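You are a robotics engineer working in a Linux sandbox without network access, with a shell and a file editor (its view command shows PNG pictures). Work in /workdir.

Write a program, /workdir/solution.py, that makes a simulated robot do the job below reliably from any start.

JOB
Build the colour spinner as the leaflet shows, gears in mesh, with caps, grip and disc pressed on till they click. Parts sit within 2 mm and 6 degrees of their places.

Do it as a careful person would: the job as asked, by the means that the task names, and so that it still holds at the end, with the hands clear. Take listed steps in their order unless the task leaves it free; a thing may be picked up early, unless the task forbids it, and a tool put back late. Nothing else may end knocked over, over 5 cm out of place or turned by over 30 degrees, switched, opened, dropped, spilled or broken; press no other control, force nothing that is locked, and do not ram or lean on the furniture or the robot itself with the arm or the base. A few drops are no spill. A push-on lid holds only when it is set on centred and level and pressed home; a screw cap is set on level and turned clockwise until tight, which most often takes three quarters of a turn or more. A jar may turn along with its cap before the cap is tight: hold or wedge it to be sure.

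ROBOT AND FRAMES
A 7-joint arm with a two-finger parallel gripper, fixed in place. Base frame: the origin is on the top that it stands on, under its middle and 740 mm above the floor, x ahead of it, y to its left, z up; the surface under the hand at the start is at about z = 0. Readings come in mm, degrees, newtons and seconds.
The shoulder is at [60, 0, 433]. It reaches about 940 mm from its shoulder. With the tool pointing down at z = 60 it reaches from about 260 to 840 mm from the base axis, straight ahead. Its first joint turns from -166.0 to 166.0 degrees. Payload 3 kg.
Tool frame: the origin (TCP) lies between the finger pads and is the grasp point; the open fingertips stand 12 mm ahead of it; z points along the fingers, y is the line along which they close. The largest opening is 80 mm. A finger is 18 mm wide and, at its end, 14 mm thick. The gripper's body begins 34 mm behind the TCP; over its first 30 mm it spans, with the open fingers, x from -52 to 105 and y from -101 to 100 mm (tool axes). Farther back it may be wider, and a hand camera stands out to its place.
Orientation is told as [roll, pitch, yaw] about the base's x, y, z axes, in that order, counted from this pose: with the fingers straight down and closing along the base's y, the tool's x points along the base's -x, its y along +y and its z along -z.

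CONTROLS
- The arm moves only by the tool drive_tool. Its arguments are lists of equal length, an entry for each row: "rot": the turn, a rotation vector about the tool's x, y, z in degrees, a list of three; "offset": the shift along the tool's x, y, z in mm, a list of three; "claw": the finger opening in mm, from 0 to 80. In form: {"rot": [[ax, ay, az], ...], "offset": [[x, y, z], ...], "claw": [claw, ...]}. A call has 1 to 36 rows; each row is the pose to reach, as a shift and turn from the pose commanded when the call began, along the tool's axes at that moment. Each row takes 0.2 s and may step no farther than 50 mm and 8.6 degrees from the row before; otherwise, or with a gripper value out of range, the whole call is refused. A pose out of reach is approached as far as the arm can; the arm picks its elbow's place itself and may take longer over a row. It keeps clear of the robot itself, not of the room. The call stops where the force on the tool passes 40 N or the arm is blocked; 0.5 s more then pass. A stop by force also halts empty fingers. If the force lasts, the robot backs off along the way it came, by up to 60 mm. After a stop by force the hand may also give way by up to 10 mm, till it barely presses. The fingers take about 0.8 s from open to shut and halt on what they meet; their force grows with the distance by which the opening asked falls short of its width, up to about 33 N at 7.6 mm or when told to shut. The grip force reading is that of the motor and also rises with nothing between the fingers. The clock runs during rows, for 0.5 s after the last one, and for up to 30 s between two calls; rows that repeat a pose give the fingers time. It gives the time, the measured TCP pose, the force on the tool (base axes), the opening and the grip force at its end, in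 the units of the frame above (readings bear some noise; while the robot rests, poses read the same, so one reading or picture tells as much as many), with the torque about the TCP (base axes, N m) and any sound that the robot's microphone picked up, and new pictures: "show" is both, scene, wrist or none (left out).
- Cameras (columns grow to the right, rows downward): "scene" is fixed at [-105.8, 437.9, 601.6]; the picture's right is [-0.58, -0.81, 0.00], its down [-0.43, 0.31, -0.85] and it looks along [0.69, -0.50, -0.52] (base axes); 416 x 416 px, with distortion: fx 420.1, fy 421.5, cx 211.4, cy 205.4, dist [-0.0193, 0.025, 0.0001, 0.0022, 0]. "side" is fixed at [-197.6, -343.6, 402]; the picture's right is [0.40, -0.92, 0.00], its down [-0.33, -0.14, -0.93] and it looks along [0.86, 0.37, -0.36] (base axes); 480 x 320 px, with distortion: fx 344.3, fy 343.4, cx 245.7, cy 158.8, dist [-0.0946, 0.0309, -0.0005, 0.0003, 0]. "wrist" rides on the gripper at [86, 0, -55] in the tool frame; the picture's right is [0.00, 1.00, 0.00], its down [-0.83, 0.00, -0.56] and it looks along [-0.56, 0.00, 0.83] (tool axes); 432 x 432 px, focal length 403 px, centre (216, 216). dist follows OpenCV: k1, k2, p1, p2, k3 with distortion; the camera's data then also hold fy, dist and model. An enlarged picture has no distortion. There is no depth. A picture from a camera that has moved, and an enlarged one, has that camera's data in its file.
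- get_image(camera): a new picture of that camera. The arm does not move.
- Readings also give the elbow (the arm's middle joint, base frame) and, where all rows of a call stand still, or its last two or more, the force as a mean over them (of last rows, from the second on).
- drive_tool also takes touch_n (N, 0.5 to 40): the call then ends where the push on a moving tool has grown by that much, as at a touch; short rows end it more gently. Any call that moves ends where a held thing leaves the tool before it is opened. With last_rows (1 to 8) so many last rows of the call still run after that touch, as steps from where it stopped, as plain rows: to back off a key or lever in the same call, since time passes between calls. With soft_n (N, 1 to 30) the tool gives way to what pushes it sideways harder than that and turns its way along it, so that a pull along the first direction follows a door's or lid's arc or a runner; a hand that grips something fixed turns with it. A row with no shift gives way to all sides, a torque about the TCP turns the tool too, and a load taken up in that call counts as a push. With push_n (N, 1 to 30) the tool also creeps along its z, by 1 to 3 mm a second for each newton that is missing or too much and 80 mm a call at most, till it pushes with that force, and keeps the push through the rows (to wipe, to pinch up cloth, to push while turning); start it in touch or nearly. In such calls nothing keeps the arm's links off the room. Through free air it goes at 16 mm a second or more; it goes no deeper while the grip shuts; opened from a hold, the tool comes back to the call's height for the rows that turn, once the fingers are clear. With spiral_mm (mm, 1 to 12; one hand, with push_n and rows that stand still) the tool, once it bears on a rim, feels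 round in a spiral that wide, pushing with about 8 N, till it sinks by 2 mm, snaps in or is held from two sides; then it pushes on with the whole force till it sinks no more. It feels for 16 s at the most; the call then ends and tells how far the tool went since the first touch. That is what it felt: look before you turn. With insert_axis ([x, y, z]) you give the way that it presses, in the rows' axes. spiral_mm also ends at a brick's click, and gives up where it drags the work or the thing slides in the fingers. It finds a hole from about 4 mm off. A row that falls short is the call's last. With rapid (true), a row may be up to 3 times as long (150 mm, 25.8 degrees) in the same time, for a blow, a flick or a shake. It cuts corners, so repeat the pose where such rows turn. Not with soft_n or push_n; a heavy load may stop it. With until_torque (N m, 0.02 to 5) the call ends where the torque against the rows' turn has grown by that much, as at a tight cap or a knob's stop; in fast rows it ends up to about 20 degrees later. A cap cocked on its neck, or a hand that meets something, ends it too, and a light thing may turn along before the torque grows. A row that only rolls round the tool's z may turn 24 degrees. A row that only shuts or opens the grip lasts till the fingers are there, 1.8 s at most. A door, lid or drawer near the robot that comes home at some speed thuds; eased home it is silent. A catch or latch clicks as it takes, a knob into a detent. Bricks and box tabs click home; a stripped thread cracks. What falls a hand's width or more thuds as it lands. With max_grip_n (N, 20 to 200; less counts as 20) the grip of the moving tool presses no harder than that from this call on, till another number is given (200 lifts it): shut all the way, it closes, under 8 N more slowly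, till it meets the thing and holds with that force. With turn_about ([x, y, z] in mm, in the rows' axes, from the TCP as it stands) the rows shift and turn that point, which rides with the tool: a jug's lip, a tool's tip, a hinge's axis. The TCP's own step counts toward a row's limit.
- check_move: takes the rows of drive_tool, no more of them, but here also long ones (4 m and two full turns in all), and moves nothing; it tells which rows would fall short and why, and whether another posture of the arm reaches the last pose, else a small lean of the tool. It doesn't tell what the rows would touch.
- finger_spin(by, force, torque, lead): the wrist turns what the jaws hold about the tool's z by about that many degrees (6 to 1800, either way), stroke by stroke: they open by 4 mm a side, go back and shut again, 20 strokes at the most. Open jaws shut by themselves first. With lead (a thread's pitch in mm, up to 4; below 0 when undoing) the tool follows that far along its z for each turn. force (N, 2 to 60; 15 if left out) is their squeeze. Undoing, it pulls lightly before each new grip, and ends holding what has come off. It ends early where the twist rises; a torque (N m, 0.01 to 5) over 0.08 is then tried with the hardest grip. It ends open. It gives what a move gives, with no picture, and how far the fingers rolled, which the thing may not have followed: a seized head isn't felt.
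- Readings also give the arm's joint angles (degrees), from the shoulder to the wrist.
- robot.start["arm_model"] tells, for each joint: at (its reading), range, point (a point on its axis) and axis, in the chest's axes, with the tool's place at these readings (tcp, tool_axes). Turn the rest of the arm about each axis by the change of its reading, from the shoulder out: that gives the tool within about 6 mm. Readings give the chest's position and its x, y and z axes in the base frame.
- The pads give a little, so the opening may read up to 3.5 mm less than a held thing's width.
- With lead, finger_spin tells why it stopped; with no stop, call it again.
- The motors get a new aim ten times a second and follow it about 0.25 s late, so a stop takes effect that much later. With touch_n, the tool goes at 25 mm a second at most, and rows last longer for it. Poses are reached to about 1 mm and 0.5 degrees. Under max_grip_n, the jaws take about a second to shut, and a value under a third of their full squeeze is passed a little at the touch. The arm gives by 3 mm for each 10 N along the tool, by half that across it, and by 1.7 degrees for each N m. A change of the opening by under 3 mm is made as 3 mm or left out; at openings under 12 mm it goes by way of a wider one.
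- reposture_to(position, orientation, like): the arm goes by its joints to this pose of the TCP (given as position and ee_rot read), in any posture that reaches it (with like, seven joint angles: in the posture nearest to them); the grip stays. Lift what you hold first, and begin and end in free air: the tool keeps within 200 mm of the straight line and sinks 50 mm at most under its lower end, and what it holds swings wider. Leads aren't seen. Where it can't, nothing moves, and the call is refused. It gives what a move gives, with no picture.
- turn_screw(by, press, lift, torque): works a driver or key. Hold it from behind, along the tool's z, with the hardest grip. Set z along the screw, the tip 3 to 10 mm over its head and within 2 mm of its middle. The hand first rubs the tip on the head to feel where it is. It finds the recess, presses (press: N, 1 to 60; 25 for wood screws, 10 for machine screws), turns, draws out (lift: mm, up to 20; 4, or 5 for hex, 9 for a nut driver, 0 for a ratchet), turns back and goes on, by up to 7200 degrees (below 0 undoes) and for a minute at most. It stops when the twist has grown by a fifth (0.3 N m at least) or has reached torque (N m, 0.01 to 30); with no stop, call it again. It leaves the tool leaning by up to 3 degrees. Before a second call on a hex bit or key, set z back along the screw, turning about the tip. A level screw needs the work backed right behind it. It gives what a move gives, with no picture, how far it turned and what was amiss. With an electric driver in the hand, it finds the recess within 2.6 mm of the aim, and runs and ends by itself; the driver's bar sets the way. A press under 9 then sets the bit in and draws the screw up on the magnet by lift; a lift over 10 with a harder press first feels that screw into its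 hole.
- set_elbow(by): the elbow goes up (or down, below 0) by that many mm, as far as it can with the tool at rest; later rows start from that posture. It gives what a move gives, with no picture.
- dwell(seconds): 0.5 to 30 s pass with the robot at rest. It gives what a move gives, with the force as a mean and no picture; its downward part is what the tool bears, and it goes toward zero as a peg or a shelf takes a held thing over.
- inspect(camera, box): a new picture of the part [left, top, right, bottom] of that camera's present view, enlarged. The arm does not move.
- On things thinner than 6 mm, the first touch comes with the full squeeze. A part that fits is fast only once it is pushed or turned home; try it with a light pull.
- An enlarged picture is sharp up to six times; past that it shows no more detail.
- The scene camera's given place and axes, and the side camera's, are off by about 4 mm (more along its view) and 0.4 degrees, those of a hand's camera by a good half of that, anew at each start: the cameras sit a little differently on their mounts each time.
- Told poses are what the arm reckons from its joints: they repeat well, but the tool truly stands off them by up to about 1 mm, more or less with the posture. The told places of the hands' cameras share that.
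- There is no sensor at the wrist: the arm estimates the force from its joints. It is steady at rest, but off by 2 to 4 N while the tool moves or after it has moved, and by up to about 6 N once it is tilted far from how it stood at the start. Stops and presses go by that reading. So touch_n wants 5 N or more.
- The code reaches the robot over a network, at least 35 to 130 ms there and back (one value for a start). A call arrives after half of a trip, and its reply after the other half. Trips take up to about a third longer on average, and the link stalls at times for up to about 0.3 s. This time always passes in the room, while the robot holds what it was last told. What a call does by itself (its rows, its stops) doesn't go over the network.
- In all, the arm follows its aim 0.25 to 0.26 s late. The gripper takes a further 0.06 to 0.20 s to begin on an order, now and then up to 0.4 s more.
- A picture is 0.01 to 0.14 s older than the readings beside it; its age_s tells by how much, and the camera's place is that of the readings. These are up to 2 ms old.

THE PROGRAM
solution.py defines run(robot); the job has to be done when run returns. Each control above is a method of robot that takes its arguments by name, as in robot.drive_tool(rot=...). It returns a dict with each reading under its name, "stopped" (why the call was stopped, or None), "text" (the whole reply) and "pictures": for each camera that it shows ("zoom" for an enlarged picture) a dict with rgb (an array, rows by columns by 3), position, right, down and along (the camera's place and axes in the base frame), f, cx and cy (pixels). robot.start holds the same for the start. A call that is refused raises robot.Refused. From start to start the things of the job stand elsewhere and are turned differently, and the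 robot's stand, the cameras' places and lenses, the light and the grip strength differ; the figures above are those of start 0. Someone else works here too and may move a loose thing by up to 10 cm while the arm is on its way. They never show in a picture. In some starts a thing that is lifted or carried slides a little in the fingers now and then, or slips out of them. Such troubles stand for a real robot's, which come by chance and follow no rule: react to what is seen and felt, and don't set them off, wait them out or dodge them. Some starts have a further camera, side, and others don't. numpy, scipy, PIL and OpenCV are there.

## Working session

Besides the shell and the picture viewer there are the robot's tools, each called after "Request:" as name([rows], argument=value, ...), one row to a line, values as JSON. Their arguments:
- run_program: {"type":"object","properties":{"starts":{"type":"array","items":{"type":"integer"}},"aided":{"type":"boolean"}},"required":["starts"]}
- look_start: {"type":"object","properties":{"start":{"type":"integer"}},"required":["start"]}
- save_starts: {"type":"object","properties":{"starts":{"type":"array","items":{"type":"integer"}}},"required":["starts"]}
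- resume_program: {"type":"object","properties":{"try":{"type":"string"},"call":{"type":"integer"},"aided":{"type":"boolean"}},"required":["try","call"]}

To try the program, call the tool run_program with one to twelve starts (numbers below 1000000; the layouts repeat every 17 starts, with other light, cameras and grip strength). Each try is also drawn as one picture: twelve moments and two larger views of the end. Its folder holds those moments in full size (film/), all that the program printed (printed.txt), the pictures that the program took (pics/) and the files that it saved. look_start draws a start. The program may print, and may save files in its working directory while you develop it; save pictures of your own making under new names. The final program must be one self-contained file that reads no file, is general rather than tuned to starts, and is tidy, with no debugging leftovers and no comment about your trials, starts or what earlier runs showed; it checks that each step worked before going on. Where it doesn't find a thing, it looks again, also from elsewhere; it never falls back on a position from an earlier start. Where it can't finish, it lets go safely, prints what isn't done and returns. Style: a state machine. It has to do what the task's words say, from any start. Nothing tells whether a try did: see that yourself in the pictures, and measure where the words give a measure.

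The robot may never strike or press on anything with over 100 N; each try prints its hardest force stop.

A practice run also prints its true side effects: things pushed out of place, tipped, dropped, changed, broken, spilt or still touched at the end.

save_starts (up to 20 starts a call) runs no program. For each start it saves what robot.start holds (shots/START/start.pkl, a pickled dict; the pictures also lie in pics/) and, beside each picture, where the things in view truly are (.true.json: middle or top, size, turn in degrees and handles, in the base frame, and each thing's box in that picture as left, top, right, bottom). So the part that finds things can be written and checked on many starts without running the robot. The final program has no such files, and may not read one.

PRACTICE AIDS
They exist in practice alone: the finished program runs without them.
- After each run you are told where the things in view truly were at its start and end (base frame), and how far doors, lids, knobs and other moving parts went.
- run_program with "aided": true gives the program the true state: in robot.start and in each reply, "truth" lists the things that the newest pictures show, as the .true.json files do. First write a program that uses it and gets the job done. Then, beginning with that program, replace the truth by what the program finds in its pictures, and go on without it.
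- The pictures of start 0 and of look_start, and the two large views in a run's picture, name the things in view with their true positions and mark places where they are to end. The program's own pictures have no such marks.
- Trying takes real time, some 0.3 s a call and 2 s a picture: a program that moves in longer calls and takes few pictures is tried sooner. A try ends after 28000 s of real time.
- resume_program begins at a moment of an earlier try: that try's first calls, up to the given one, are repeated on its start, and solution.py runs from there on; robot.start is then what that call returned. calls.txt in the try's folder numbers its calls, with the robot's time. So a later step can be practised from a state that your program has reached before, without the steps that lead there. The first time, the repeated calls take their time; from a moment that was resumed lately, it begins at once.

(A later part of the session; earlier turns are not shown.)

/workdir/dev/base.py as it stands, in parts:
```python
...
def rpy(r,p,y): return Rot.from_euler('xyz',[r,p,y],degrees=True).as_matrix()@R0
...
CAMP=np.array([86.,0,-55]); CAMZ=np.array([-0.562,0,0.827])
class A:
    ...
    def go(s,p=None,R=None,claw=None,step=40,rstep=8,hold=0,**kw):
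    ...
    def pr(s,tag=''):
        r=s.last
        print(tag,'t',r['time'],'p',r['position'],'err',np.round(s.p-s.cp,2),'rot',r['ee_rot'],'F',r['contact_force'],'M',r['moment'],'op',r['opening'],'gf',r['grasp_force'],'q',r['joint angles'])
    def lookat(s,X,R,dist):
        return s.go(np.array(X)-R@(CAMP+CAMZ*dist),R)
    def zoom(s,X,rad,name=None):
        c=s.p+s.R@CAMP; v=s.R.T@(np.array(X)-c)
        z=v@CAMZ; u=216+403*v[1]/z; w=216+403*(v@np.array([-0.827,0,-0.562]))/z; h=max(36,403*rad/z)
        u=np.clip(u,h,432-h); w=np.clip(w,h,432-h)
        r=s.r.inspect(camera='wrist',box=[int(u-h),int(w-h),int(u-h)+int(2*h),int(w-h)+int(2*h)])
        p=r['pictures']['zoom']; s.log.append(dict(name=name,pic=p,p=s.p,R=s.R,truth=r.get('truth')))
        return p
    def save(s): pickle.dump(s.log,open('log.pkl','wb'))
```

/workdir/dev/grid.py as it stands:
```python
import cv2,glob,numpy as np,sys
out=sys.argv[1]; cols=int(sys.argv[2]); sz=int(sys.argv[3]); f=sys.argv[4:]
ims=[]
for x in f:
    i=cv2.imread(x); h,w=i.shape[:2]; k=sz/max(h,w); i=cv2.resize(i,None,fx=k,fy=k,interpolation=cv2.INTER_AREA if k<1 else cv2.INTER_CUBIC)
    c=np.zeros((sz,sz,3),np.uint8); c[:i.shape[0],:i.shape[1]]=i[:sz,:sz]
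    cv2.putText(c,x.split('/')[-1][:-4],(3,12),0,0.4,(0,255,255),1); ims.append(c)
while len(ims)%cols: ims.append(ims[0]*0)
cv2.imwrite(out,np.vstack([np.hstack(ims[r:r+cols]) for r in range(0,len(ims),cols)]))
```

View /workdir/pics/g.png

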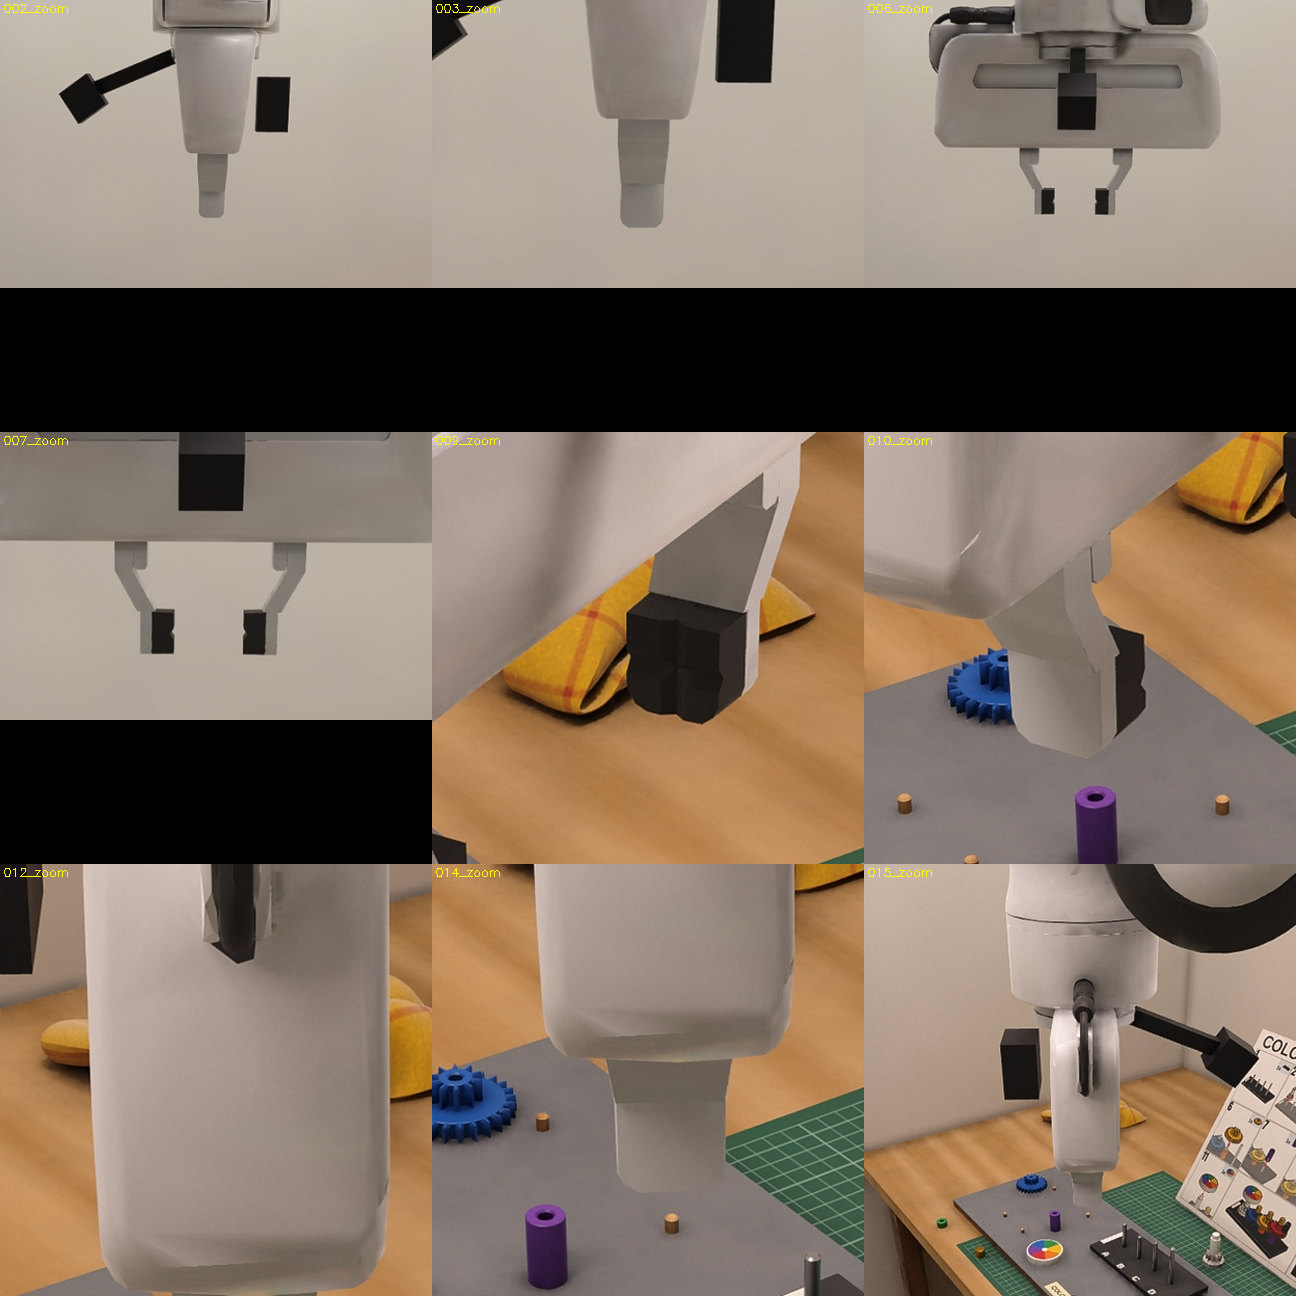

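```bash
cd /workdir; cat > dev/rect.py <<'E'
import numpy as np, cv2, pickle
def proj(p,X):
    v=np.asarray(X)-p['position']; z=v@p['along']
    return np.stack([p['cx']+p['f']*(v@p['right'])/z,p['cy']+p['f']*(v@p['down'])/z],-1)
def rect(p,O,U,V,ur,vr,k,grid=10):
    u,v=np.meshgrid(np.arange(ur[0],ur[1],1/k),np.arange(vr[0],vr[1],1/k))
    uv=proj(p,O+u[...,None]*U+v[...,None]*V).astype(np.float32)
    im=cv2.remap(p['rgb'][...,::-1].copy(),uv[...,0]-.5,uv[...,1]-.5,cv2.INTER_CUBIC)
    o=im.copy()
    for a in range(int(np.ceil(ur[0]/grid))*grid,int(ur[1]),grid):
        cv2.line(o,(int((a-ur[0])*k),0),(int((a-ur[0])*k),9999),(0,255,255),1); cv2.putText(o,str(a),(int((a-ur[0])*k)+1,10),0,.33,(0,0,255))
    for a in range(int(np.ceil(vr[0]/grid))*grid,int(vr[1]),grid):
        cv2.line(o,(0,int((a-vr[0])*k)),(9999,int((a-vr[0])*k)),(0,255,255),1); cv2.putText(o,str(a),(1,int((a-vr[0])*k)-1),0,.33,(0,0,255))
    return cv2.addWeighted(im,.4,o,.6,0)
E
python3 -c "
import sys; sys.path.insert(0,'dev')
from rect import *
L=pickle.load(open('runs/004_start0/log.pkl','rb'))
e=L[0]; a=rect(e['pic'],e['p'],e['R'][:,0],e['R'][:,2],(-70,120),(-125,25),3.4)
e=L[2]; b=rect(e['pic'],e['p'],e['R'][:,1],e['R'][:,2],(-110,110),(-125,25),3.4)
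cv2.imwrite('pics/g.png',np.hstack([a,b]))
"
```

```text
(no output)
```

View /workdir/pics/g.png

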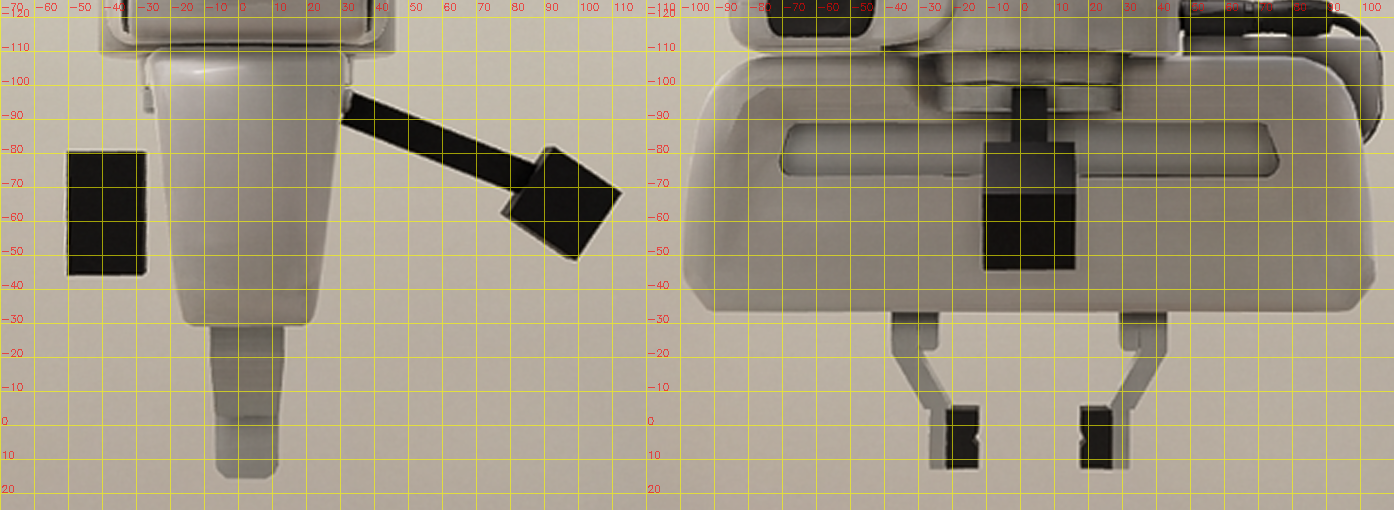

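```bash
cd /workdir; python3 -c "
import sys; sys.path.insert(0,'dev')
from rect import *
ims=[]
for s in (14,6,2,16,5,9):
    p=pickle.load(open(f'shots/{s}/start.pkl','rb'))['pictures']['scene']
    ims.append(rect(p,np.array([0,0,100.]),np.array([1.,0,0]),np.array([0,-1.,0]),(-200,300),(-250,250),.85,50))
cv2.imwrite('pics/g.png',np.vstack([np.hstack(ims[:3]),np.hstack(ims[3:])]))
"
cat > dev/e3.py <<'E'
def run(robot):
    a=A(robot)
    X=np.array([495,-60,55.])
    a.go([495,-60,250],rpy(0,0,0))
    for yaw,tilt,d in ((0,0,230),(45,0,230),(90,0,230),(90,20,230),(90,-30,260),(135,0,230),(180,0,230),(90,0,170),(0,0,300),(-45,0,230),(-90,0,230),(-90,-20,230)):
        R=Rot.from_euler('z',yaw,degrees=True).as_matrix()@rpy(0,tilt,0)
        a.lookat(X,R,d); a.pr()
        a.zoom(X,75,'plate')
        if yaw in(90,-90) and tilt<=0:
            for x in (545,510,475,440): a.zoom([x,-60,70],15,'axle')
    a.save()
E
cat dev/base.py dev/e3.py > solution.py
```

```text
(no output)
```

View /workdir/pics/g.png

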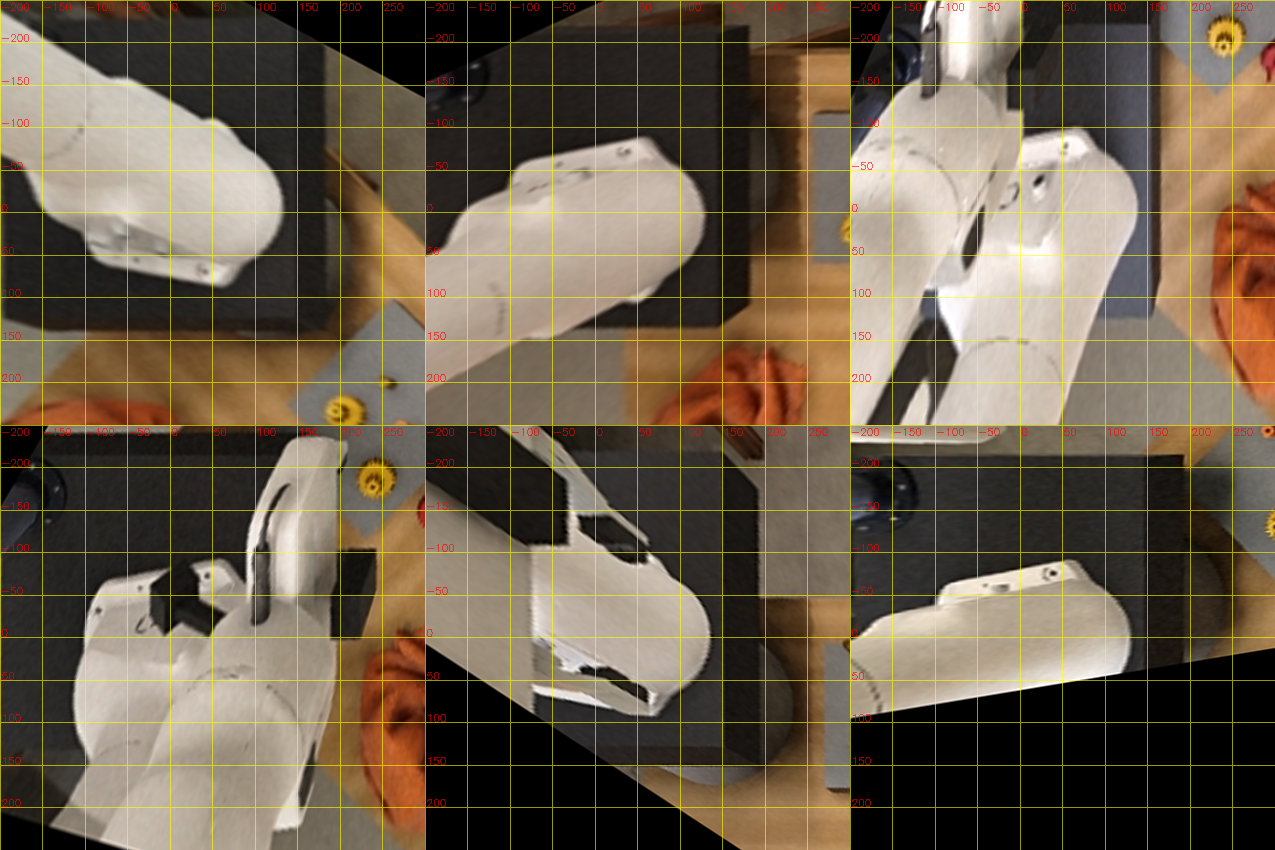

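Request:
run_program(starts=[0])

```text
start 0: the program ran to its end; ended at 29 s after 45 calls; force stops 0; side effects: none; picture: runs/005_start0/film.png
truly, at the start (base frame, mm): gear plate middle [495.0, -60.0, 46.0], turned -180.0 degrees; tall pinion middle [465.0, -159.0, 26.0], turned 89.0 degrees; short spacer middle [780.0, 120.0, 5.0], turned 114.0 degrees; medium spacer middle [286.0, 20.0, 22.0], turned -90.0 degrees; long spacer middle [654.0, -10.0, 27.0], turned -87.0 degrees; double gear middle [787.0, -46.0, 22.0], turned 115.0 degrees; double gear middle [235.0, -70.0, 22.0], turned -180.0 degrees; crank gear middle [335.0, -70.0, 25.0], turned -180.0 degrees; axle cap middle [673.0, 107.0, 7.0], turned 12.0 degrees; axle cap middle [489.0, 65.0, 19.0], turned -26.0 degrees; axle cap middle [215.0, -129.0, 7.0], turned -85.0 degrees; crank grip middle [439.0, 59.0, 20.0], turned -178.0 degrees; colour disc middle [605.0, 38.0, 18.0], turned 180.0 degrees; gear project board middle [495.0, -20.0, 10.0], turned 180.0 degrees
truly, at the end (base frame, mm): gear plate middle [495.0, -60.0, 46.0], turned -180.0 degrees; tall pinion middle [465.0, -159.0, 26.0], turned 89.0 degrees; short spacer middle [780.0, 120.0, 5.0], turned 114.0 degrees; medium spacer middle [286.0, 20.0, 22.0], turned -90.0 degrees; long spacer middle [654.0, -10.0, 27.0], turned -87.0 degrees; double gear middle [787.0, -46.0, 22.0], turned 115.0 degrees; double gear middle [235.0, -70.0, 22.0], turned -180.0 degrees; crank gear middle [335.0, -70.0, 25.0], turned -180.0 degrees; axle cap middle [673.0, 107.0, 7.0], turned 12.0 degrees; axle cap middle [489.0, 65.0, 19.0], turned -26.0 degrees; axle cap middle [215.0, -129.0, 7.0], turned -85.0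 degrees; crank grip middle [439.0, 59.0, 20.0], turned -178.0 degrees; colour disc middle [605.0, 38.0, 18.0], turned 180.0 degrees; gear project board middle [495.0, -20.0, 10.0], turned 180.0 degrees; colour spinner leaflet middle [411.0, -315.0, 133.0], turned 175.0 degrees
 t 2.8 p [451.5, -60.4, 190.7] err [-0.24 -0.4   0.49] rot [0.0, -0.2, 0.0] F [0.4, 0.0, -1.0] M [0.0, 0.04, 0.02] op 80.1 gf 0.1 q [4.2, 5.9, -12.1, 156.8, 4.3, 17.3, -11.9]
 t 4.8 p [464.7, -90.6, 189.8] err [ 0.29 -0.01 -0.41] rot [0.2, 0.0, 45.2] F [1.3, -0.2, 0.0] M [-0.05, 0.29, 0.02] op 80.1 gf 0.1 q [-4.7, 8.2, -7.2, 153.2, 3.5, 19.0, -60.4]
 t 6.7 p [495.1, -103.1, 189.6] err [ 0.1   0.16 -0.61] rot [0.1, -0.1, 89.9] F [-0.1, 1.5, -0.9] M [-0.19, 0.04, 0.08] op 80.1 gf 0.0 q [-12.6, 11.7, -0.7, 147.3, 0.6, 21.2, -103.7]
 t 8.6 p [495.2, -54.4, 196.7] err [ 0.2   0.01 -0.15] rot [0.0, 20.1, 90.0] F [0.7, -0.4, 0.4] M [-0.12, 0.02, 0.0] op 80.1 gf 0.1 q [9.3, 10.6, -13.9, 146.9, -41.1, 27.3, -56.8]
 t 10.8 p [494.9, -191.6, 164.7] err [-0.1   0.48  1.18] rot [-0.4, -29.6, 90.4] F [2.0, 4.0, 1.0] M [-0.26, 0.17, 0.16] op 80.1 gf 0.1 q [-38.8, 24.3, 8.2, 129.5, 30.8, 46.6, -146.5]
 t 13.4 p [525.8, -90.0, 190.0] err [ 0.21  0.59 -0.21] rot [0.1, -0.2, 135.2] F [1.0, 0.8, -3.3] M [-0.19, 0.08, -0.03] op 80.1 gf 0.0 q [-18.0, 14.8, 6.5, 142.1, -4.1, 23.5, -143.1]
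 t 15.4 p [537.5, -60.0, 189.5] err [-0.76  0.   -0.71] rot [0.0, -0.1, -179.8] F [1.7, 1.9, -2.8] M [-0.23, 0.14, 0.12] op 80.1 gf 0.1 q [-23.8, 16.2, 15.2, 140.6, -10.3, 24.2, -180.0]
 t 18.5 p [494.8, -69.1, 140.2] err [-0.2   0.44 -0.39] rot [0.2, 0.0, 89.8] F [0.5, 0.3, -0.5] M [-0.12, 0.05, -0.11] op 80.1 gf 0.2 q [-5.1, 19.9, -3.0, 146.9, 4.5, 13.5, -102.1]
 t 22.2 p [411.5, -60.2, 248.1] err [-0.9 -0.2  0. ] rot [0.0, -0.3, -0.4] F [2.4, 0.3, -1.0] M [-0.07, 0.37, 0.0] op 80.1 gf 0.1 q [2.6, -11.5, -13.7, 164.1, -6.0, 26.9, -5.2]
 t 24.2 p [464.5, -29.6, 189.9] err [ 0.09 -0.19 -0.31] rot [0.2, -0.1, -45.1] F [1.7, 1.6, -1.3] M [-0.15, 0.22, -0.09] op 80.1 gf 0.0 q [5.4, 7.1, -8.8, 155.1, 3.6, 17.7, 38.3]
 t 26.2 p [494.5, -16.9, 189.4] err [-0.5  -0.16 -0.81] rot [-0.1, -0.2, -90.1] F [0.9, 2.0, -1.0] M [-0.36, 0.07, 0.0] op 80.1 gf 0.0 q [13.1, 10.7, -13.9, 149.5, 6.9, 20.3, 83.0]
 t 28.1 p [494.8, 26.9, 167.7] err [-0.2   0.    0.44] rot [0.2, -20.0, -90.1] F [2.9, 1.1, -1.8] M [-0.25, 0.2, -0.04] op 80.1 gf 0.0 q [49.2, 20.0, -39.6, 146.5, -18.6, 22.6, 118.5]
```

```bash
cd /workdir; python3 dev/grid.py pics/g.png 6 230 $(ls runs/005_start0/pics/*zoom.png | head -24)
```

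```text
(no output)
```

View /workdir/pics/g.png

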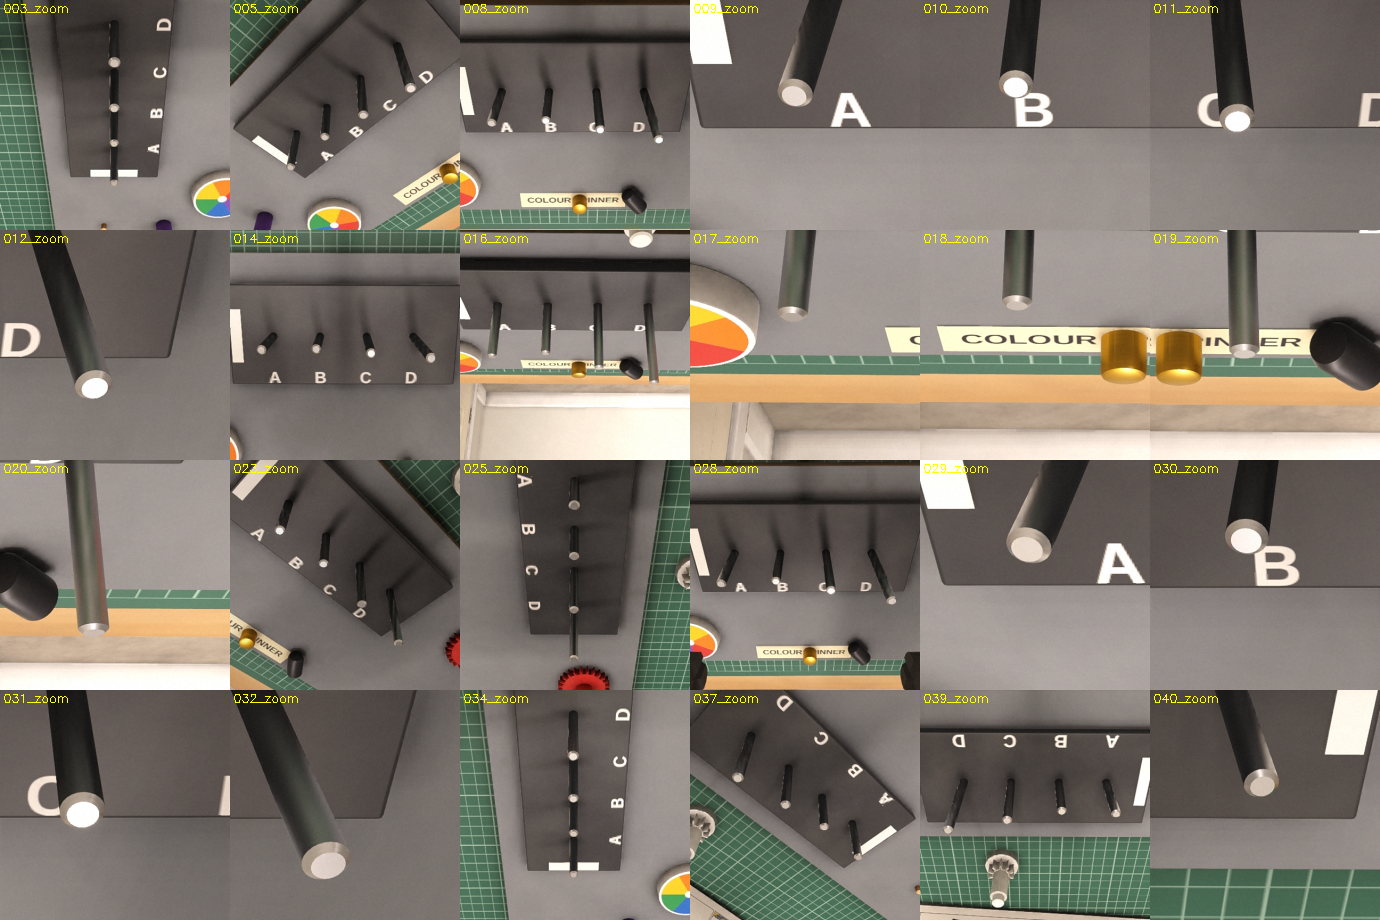

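```bash
cd /workdir; python3 -c "
import sys; sys.path.insert(0,'dev')
from rect import *
L=[e for e in pickle.load(open('runs/005_start0/log.pkl','rb')) if e['name']=='plate']
ims=[rect(e['pic'],np.array([495,-60,20.]),np.array([-1.,0,0]),np.array([0,1.,0]),(-90,90),(-45,45),3.6) for e in (L[3],L[10])]
ims+=[rect(e['pic'],np.array([495,-60,0.]),np.array([-1.,0,0]),np.array([0,0,-1.]),(-90,90),(-90,0),3.6) for e in (L[4],L[11])]
cv2.imwrite('pics/g.png',np.vstack([np.hstack(ims[:2]),np.hstack(ims[2:])]))
print({k:v for k,v in L[3]['pic'].items() if k!='rgb'},L[3]['p'],L[3]['R'])
for e in L:
  p=e['pic']; print(np.round(e['R'].T@(p['position']-e['p']),2),np.round(e['R'].T@p['along'],4),np.round(e['R'].T@p['right'],4))
"
```

```text
{'position': array([ 494.5, -116.3,  277.1]), 'right': array([-1.e+00, -1.e-03,  4.e-04]), 'down': array([-9.000e-04,  9.698e-01,  2.437e-01]), 'along': array([-7.000e-04,  2.437e-01, -9.698e-01]), 'f': 664.0, 'cx': 217.6, 'cy': 217.6, 'age_s': 0.035} [495.2 -54.4 196.7] [[-1.11022302e-16 -1.00000000e+00 -5.55111512e-17]
 [-9.39094252e-01  1.11022302e-16 -3.43659695e-01]
 [ 3.43659695e-01  0.00000000e+00 -9.39094252e-01]]
[ 86.11  -0.3  -54.  ] [-5.606e-01 -6.000e-04  8.281e-01] [0.001  1.     0.0014]
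[ 86.34   0.28 -54.7 ] [-0.5604 -0.0011  0.8281] [-1.5e-03  1.0e+00  4.0e-04]
[ 86.01   0.35 -54.75] [-5.612e-01  2.000e-04  8.277e-01] [-6.e-04  1.e+00 -8.e-04]
[ 85.76   0.7  -54.23] [-5.621e-01  7.000e-04  8.270e-01] [ 0.0011  1.     -0.    ]
[ 86.22   0.43 -54.73] [-5.616e-01  6.000e-04  8.274e-01] [ 0.e+00  1.e+00 -7.e-04]
[ 85.3    0.75 -54.7 ] [-5.620e-01 -2.000e-04  8.272e-01] [-1.1e-03  1.0e+00 -7.0e-04]
[ 85.5    0.5  -54.35] [-5.628e-01 -2.000e-04  8.267e-01] [-1.7e-03  1.0e+00 -9.0e-04]
[ 86.1    0.49 -54.5 ] [-5.620e-01 -2.000e-04  8.271e-01] [5.e-04 1.e+00 7.e-04]
[ 85.71  -0.5  -54.65] [-5.609e-01  3.000e-04  8.279e-01] [0.0032 1.     0.0019]
[ 85.75  -0.95 -54.15] [-0.5633 -0.0011  0.8263] [9.0e-04 1.0e+00 1.9e-03]
[ 85.41  -0.54 -54.7 ] [-0.563   0.0023  0.8265] [ 3.4e-03  1.0e+00 -5.0e-04]
[ 85.75  -0.58 -54.73] [-0.5635  0.0015  0.8261] [ 1.8e-03  1.0e+00 -7.0e-04]
```

View /workdir/pics/g.png

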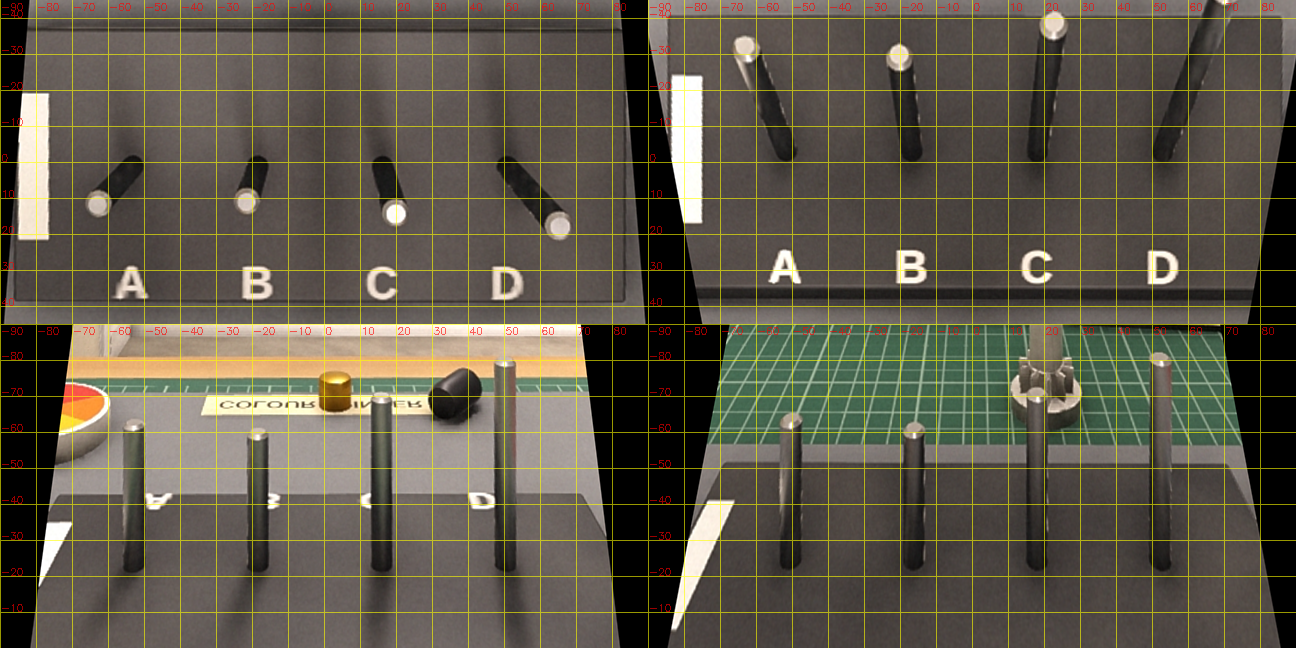

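```bash
cd /workdir; cat > dev/ba.py <<'E'
import sys; sys.path.insert(0,'dev')
from rect import *
from scipy.optimize import least_squares
from scipy.spatial.transform import Rotation as Rot
LL=pickle.load(open('runs/005_start0/log.pkl','rb'))
L=[e for e in LL if e['name']=='plate']
def cam(p,c):
    Rc=np.stack([p['right'],p['down'],p['along']],1); U,_,Vt=np.linalg.svd(Rc); Rc=U@Vt
    R2=Rc@Rot.from_rotvec(c[3:6],degrees=True).as_matrix()
    return dict(p,position=p['position']+Rc@c[:3],right=R2[:,0],down=R2[:,1],along=R2[:,2],f=p['f']*(1+c[6]/100))
O=np.array([495,-60,0.])
marks=np.array([[-80,0,22],[-52.2,31,22],[-17.4,31,22],[17.4,31,22],[52.2,31,22]],float)
W=lambda m:O+m*[-1,1,1]
def blob(p,X,hx,hy,k=8):
    u,v=np.meshgrid(np.arange(-hx,hx,1/k),np.arange(-hy,hy,1/k))
    P=X+u[...,None]*[1,0,0]+v[...,None]*[0,1,0]
    uv=proj(p,P).astype(np.float32)
    g=cv2.remap(p['rgb'].astype(np.float32).mean(2),uv[...,0]-.5,uv[...,1]-.5,cv2.INTER_LINEAR,borderValue=-1e4)
    lo,hi=np.percentile(g,20),np.percentile(g,99)
    m=(g>lo+.6*(hi-lo)).astype(np.uint8)
    n,lab,st,ce=cv2.connectedComponentsWithStats(m)
    if n<2: return None
    i=1+np.argmax(st[1:,4])
    if g[cv2.dilate((lab==i).astype(np.uint8),np.ones((9,9)))>0].min()<0: return None
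    return proj(p,P[lab==i].mean(0)),st[i,4]/k/k
obs=[]
for j,e in enumerate(L):
    s=''
    for i,m in enumerate(marks):
        b=blob(e['pic'],W(m),8,24 if i==0 else 8)
        s+=' %6.1f'%(b[1] if b else 0)
        if b: obs.append((j,i,b[0],b[1]))
    print(j,s)
med=[np.median([o[3] for o in obs if o[1]==i]) for i in range(5)]
obs=[o for o in obs if abs(o[3]/med[o[1]]-1)<(.15 if o[1] else .03) and o[0] not in(2,4,7)]
def res(x):
    c=x[:7]; M=x[7:].reshape(5,3)
    return np.concatenate([(proj(cam(L[j]['pic'],c),W(M[i]))-uv)*240/L[j]['pic']['f'] for j,i,uv,a in obs]+[[c[6]*10]])
r=least_squares(res,np.r_[np.zeros(7),marks.ravel()],loss='soft_l1',f_scale=.2)
np.set_printoptions(precision=2,suppress=True,linewidth=150)
print(r.x[:7]); print(r.x[7:].reshape(5,3))
for j in range(12): print(j,np.array([r.fun[2*k:2*k+2] for k,o in enumerate(obs) if o[0]==j]).ravel())
print(np.sqrt(np.diag(np.linalg.inv(r.jac.T@r.jac)))[:10]*.15)
c=r.x[:7]
ims=[rect(cam(e['pic'],c),np.array([495,-60,0.]),np.array([-1.,0,0]),np.array([0,0,-1.]),(-62,62),(-85,-50),11,5) for e in (L[4],L[11])]
cv2.imwrite('pics/g.png',np.vstack(ims))
E
python3 dev/ba.py
```

```text
0   135.8   46.0   57.3   32.9   42.2
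1   277.8   45.7   56.6   35.6   42.7
2     0.0   44.9   72.7   31.6   43.3
3     0.0   35.6   46.9   31.3   43.0
4     0.0   48.8   25.3   22.5   52.3
5     0.0   36.3   51.7   32.9   45.1
6     0.0   36.3   48.4   33.4   45.3
7     0.0   41.9   68.8   26.1   42.8
8   145.5   46.0   54.7   34.9   44.1
9   279.5   44.8   50.5   32.8   44.2
10     0.0   40.8   50.4   33.1   44.4
11     0.0   42.0   52.2   35.3   45.0
[ 0.56 -1.08  2.45 -0.02  0.09  0.25 -0.  ]
[[-55.31   0.85  22.05]
 [-51.74  31.09  23.24]
 [-17.79  30.97  23.33]
 [ 15.89  31.16  23.21]
 [ 50.14  31.37  23.19]]
0 [-0.11  0.5  -0.09  0.45 -0.12  0.33 -0.09  0.3 ]
1 [ 0.01  0.04  0.13 -0.03  0.16 -0.15  0.16 -0.21]
2 []
3 [-0.14  0.03 -0.05  0.02 -0.07 -0.01]
4 []
5 [ 0.03 -0.24  0.09 -0.26  0.07 -0.29]
6 [-0.05  0.09 -0.07  0.19 -0.06  0.22]
7 []
8 [-0.01 -0.03  0.05 -0.07  0.08  0.01  0.09  0.09]
9 [-0.02 -0.14 -0.01 -0.17  0.07 -0.13  0.05 -0.16]
10 [-0.11  0.02 -0.15  0.06 -0.1   0.01 -0.16  0.01]
11 [ 0.04 -0.05  0.1   0.01  0.18  0.03  0.15  0.01]Traceback (most recent call last):
  File "/workdir/dev/ba.py", line 43, in <module>
    print(np.sqrt(np.diag(np.linalg.inv(r.jac.T@r.jac)))[:10]*.15)
                          ~~~~~~~~~~~~~^^^^^^^^^^^^^^^
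    ainv = _umath_linalg.inv(a, signature=signature)
    raise LinAlgError("Singular matrix")
numpy.linalg.LinAlgError: Singular matrix
```

```bash
cd /workdir; cat > dev/e4.py <<'E'
def run(robot):
    a=A(robot)
    T={'pinion':([465,-159,26],32,-100),'blue':([787,-46,22],30,0),'red':([335,-70,25],30,-100),'disc':([605,38,18],30,-60),'long':([654,-10,27],19,-60),'cap':([489,65,19],13,-90),'grip':([439,59,20],17,180)}
    a.go([495,-60,250],rpy(0,0,0))
    for n,(X,rad,yaw) in T.items():
      for tilt,d in ((34,190),(-28,190)):
        R=Rot.from_euler('z',yaw,degrees=True).as_matrix()@rpy(0,tilt,0)
        P=np.array(X)-R@(CAMP+CAMZ*d)
        a.go(P+[0,0,60],R); a.go(P,R,hold=3); a.pr(n)
        a.zoom(X,rad,n)
        a.go(P+[0,0,80],R)
    a.go([420,0,260],rpy(0,0,0))
    a.go([400,0,260],rpy(0,0,170))
    for X in ([150,-120,100],[150,200,100]):
        yaw=np.degrees(np.arctan2(X[1],X[0]-500))%360
        R=Rot.from_euler('z',yaw,degrees=True).as_matrix()@rpy(0,-15,0)
        a.lookat(X,R,300); a.go(hold=2); a.pr(); a.zoom(X,70,'stand')
    a.save()
E
cat dev/base.py dev/e4.py > solution.py
```

```text
(no output)
```

Request:
run_program(starts=[0])

```text
start 0: the program ran to its end; ended at 91 s after 65 calls; force stops 0; side effects: none; picture: runs/006_start0/film.png
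truly, at the start (base frame, mm): gear plate middle [495.0, -60.0, 46.0], turned -180.0 degrees; tall pinion middle [465.0, -159.0, 26.0], turned 89.0 degrees; short spacer middle [780.0, 120.0, 5.0], turned 114.0 degrees; medium spacer middle [286.0, 20.0, 22.0], turned -90.0 degrees; long spacer middle [654.0, -10.0, 27.0], turned -87.0 degrees; double gear middle [787.0, -46.0, 22.0], turned 115.0 degrees; double gear middle [235.0, -70.0, 22.0], turned -180.0 degrees; crank gear middle [335.0, -70.0, 25.0], turned -180.0 degrees; axle cap middle [673.0, 107.0, 7.0], turned 12.0 degrees; axle cap middle [489.0, 65.0, 19.0], turned -26.0 degrees; axle cap middle [215.0, -129.0, 7.0], turned -85.0 degrees; crank grip middle [439.0, 59.0, 20.0], turned -178.0 degrees; colour disc middle [605.0, 38.0, 18.0], turned 180.0 degrees; gear project board middle [495.0, -20.0, 10.0], turned 180.0 degrees
truly, at the end (base frame, mm): gear plate middle [495.0, -60.0, 46.0], turned -180.0 degrees; tall pinion middle [465.0, -159.0, 26.0], turned 89.0 degrees; short spacer middle [780.0, 120.0, 5.0], turned 114.0 degrees; medium spacer middle [286.0, 20.0, 22.0], turned -90.0 degrees; long spacer middle [654.0, -10.0, 27.0], turned -87.0 degrees; double gear middle [787.0, -46.0, 22.0], turned 115.0 degrees; double gear middle [235.0, -70.0, 22.0], turned -180.0 degrees; crank gear middle [335.0, -70.0, 25.0], turned -180.0 degrees; axle cap middle [673.0, 107.0, 7.0], turned 12.0 degrees; axle cap middle [489.0, 65.0, 19.0], turned -26.0 degrees; axle cap middle [215.0, -129.0, 7.0], turned -85.0 degrees; crank grip middle [439.0, 59.0, 20.0], turned -178.0 degrees; colour disc middle [605.0, 38.0, 18.0], turned 180.0 degrees; gear project board middle [495.0, -20.0, 10.0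], turned 180.0 degrees
3]
blue t 23.2 p [664.9, -33.3, 127.6] err [-55.81  12.7   25.18] rot [-10.2, -36.9, -10.5] F [1.0, 0.1, 0.2] M [-0.14, 0.17, -0.05] op 80.1 gf 0.0 q [38.2, 51.6, -40.1, 128.2, -10.9, -21.9, 43.8]
red t 29.4 p [385.5, -12.8, 113.3] err [57.43 96.48 -7.99] rot [17.8, 8.0, -85.6] F [1.2, -0.4, -0.7] M [-0.01, 0.06, -0.04] op 80.1 gf 0.0 q [-24.1, 28.2, 8.7, 169.4, -17.9, -32.6, 86.2]
red t 36.4 p [398.1, 72.3, 63.7] err [ 51.59  77.01 -41.72] rot [23.8, -40.9, -104.1] F [-0.3, 2.1, 0.6] M [-0.3, -0.15, -0.18] op 80.1 gf 0.1 q [71.7, 64.5, -27.0, 118.6, 153.6, -30.4, -5.3]
disc t 41.4 p [567.5, 92.6, 121.6] err [-57.44  89.14   7.31] rot [5.2, -9.2, -65.1] F [0.0, -0.6, -0.2] M [-0.04, 0.06, -0.06] op 80.1 gf 0.1 q [10.9, 45.6, 7.9, 99.7, 152.4, -31.2, -76.0]
disc t 47.0 p [538.5, 157.0, 88.3] err [-33.35  61.59 -10.12] rot [6.9, -28.2, -67.3] F [3.3, 0.3, 1.1] M [-0.14, 0.24, -0.17] op 80.1 gf 0.1 q [50.1, 56.3, -19.2, 97.9, 153.9, -31.1, -52.4]
long t 51.2 p [585.0, 66.6, 123.3] err [-8.8940e+01  1.1114e+02  1.0000e-02] rot [6.6, -5.3, -64.5] F [0.3, 2.2, -1.0] M [-0.26, 0.14, -0.11] op 80.1 gf 0.0 q [-0.5, 47.1, 15.4, 97.1, 151.9, -31.9, -83.0]
long t 56.0 p [557.9, 132.2, 77.7] err [-62.95  84.79 -29.72] rot [9.0, -36.4, -69.0] F [3.2, 2.3, 1.3] M [-0.32, 0.2, -0.25] op 80.1 gf 0.1 q [55.5, 63.9, -26.5, 94.5, 153.5, -31.4, -48.1]
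cap t 61.3 p [425.2, 119.4, 62.9] err [-63.8   94.28 -52.39] rot [12.0, 29.3, -87.8] F [0.7, 1.8, -1.4] M [-0.08, -0.03, -0.07] op 80.1 gf 0.1 q [-34.8, 47.0, 40.9, 134.1, 140.6, 2.7, -56.0]
cap t 69.2 p [436.1, 223.3, 39.7] err [-52.9   92.01 -59.72] rot [12.2, -31.4, -100.2] F [2.7, -1.1, 0.2] M [0.02, 0.21, -0.06] op 80.1 gf 0.1 q [106.0, 72.7, -51.2, 126.9, 52.4, 40.5, 112.8]
grip t 73.5 p [388.6, 166.3, 74.6] err [-10.52 107.3  -41.69] rot [22.3, -9.6, -123.2] F [3.4, 3.0, 2.1] M [-0.4, 0.37, -0.11] op 80.1 gf 0.1 q [125.5, 78.5, -55.5, 145.4, 93.7, 42.5, 111.1]
grip t 77.1 p [423.0, 217.1, 62.0] err [-82.29 158.1  -38.42] rot [22.3, -9.6, -123.3] F [1.2, 1.0, 0.9] M [-0.32, 0.17, -0.15] op 80.1 gf 0.0 q [121.5, 82.8, -57.8, 135.5, 87.9, 45.4, 117.4]
 t 87.0 p [411.0, 369.9, 67.1] err [ 138.25  447.81 -198.04] rot [-17.5, 1.8, 79.6] F [0.5, 0.6, 1.9] M [-0.09, 0.14, -0.15] op 80.1 gf 0.0 q [113.6, 66.1, -50.2, 125.0, 81.6, 27.7, -75.5]
 t 90.3 p [589.0, 280.6, 145.0] err [ 326.33  144.98 -120.14] rot [-25.1, -15.7, 35.8] F [0.6, 0.2, 0.3] M [-0.09, 0.08, -0.08] op 80.1 gf 0.1 q [100.1, 75.0, -62.9, 117.5, 77.8, 30.9, -37.9]
```

```bash
cd /workdir; python3 dev/grid.py pics/g.png 4 340 $(ls runs/006_start0/pics/*zoom.png)
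```

```text
(no output)
```

View /workdir/pics/g.png

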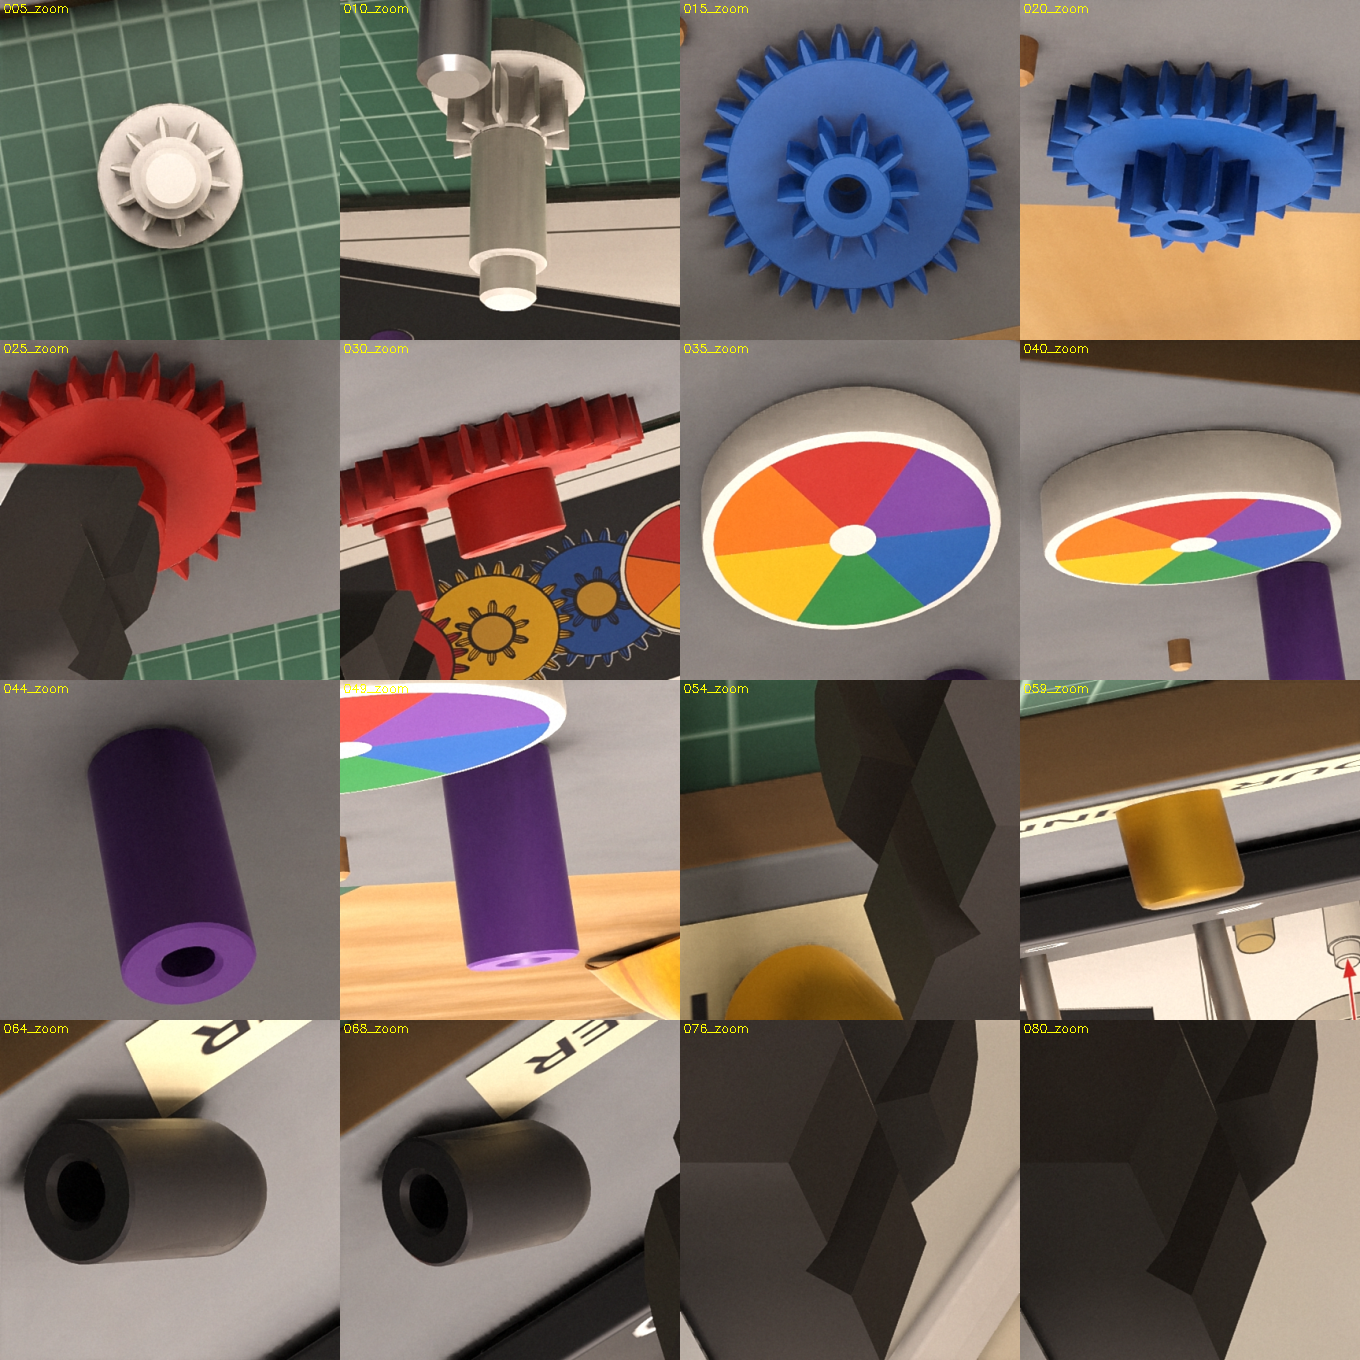

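```bash
cd /workdir; cat > dev/prof.py <<'E'
import sys; sys.path.insert(0,'dev')
from rect import *
from scipy.spatial.transform import Rotation as Rot
def cam(p,c=np.array([0.56,-1.08,2.45,-0.02,0.09,0.25,0])):
    Rc=np.stack([p['right'],p['down'],p['along']],1); U,_,Vt=np.linalg.svd(Rc); Rc=U@Vt
    R2=Rc@Rot.from_rotvec(c[3:6],degrees=True).as_matrix()
    return dict(p,position=p['position']+Rc@c[:3],right=R2[:,0],down=R2[:,1],along=R2[:,2],f=p['f']*(1+c[6]/100))
L=pickle.load(open('runs/006_start0/log.pkl','rb'))
def side(i,X,ur,vr,k,g=5):
    p=cam(L[i]['pic']); d=np.array(X)-p['position']; d[2]=0; d/=np.linalg.norm(d)
    return rect(p,np.array(X,float),np.array([d[1],-d[0],0]),np.array([0,0,-1.]),ur,vr,k,g)
def top(i,X,r,k,g=5):
    return rect(cam(L[i]['pic']),np.array(X,float),np.array([1.,0,0]),np.array([0,-1.,0]),(-r,r),(-r,r),k,g)
if __name__=='__main__':
    a=np.hstack([side(1,[465,-159,0],(-20,20),(-55,5),10),top(2,[787,-46,20],30,10),top(0,[465,-159,17],15,20)[:,:400]])
    b=np.hstack([side(3,[787,-46,12],(-30,30),(-30,5),11.67)[:408,:700],side(5,[335,-70,12],(-30,30),(-30,5),11.67)[:408,:700]])
    cv2.imwrite('pics/g.png',np.vstack([a,b]))
E
python3 dev/prof.py; grep -v "^[a-z]* t " runs/006_start0/printed.txt | head -5; sed -n 12,20p runs/006_start0/calls.txt
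```

```text
12 17.9 s inspect
13 19.0 s drive_tool
14 21.5 s drive_tool
15 23.2 s drive_tool
16 23.3 s inspect
17 24.3 s drive_tool
18 27.6 s drive_tool
19 29.4 s drive_tool
20 29.5 s inspect
```

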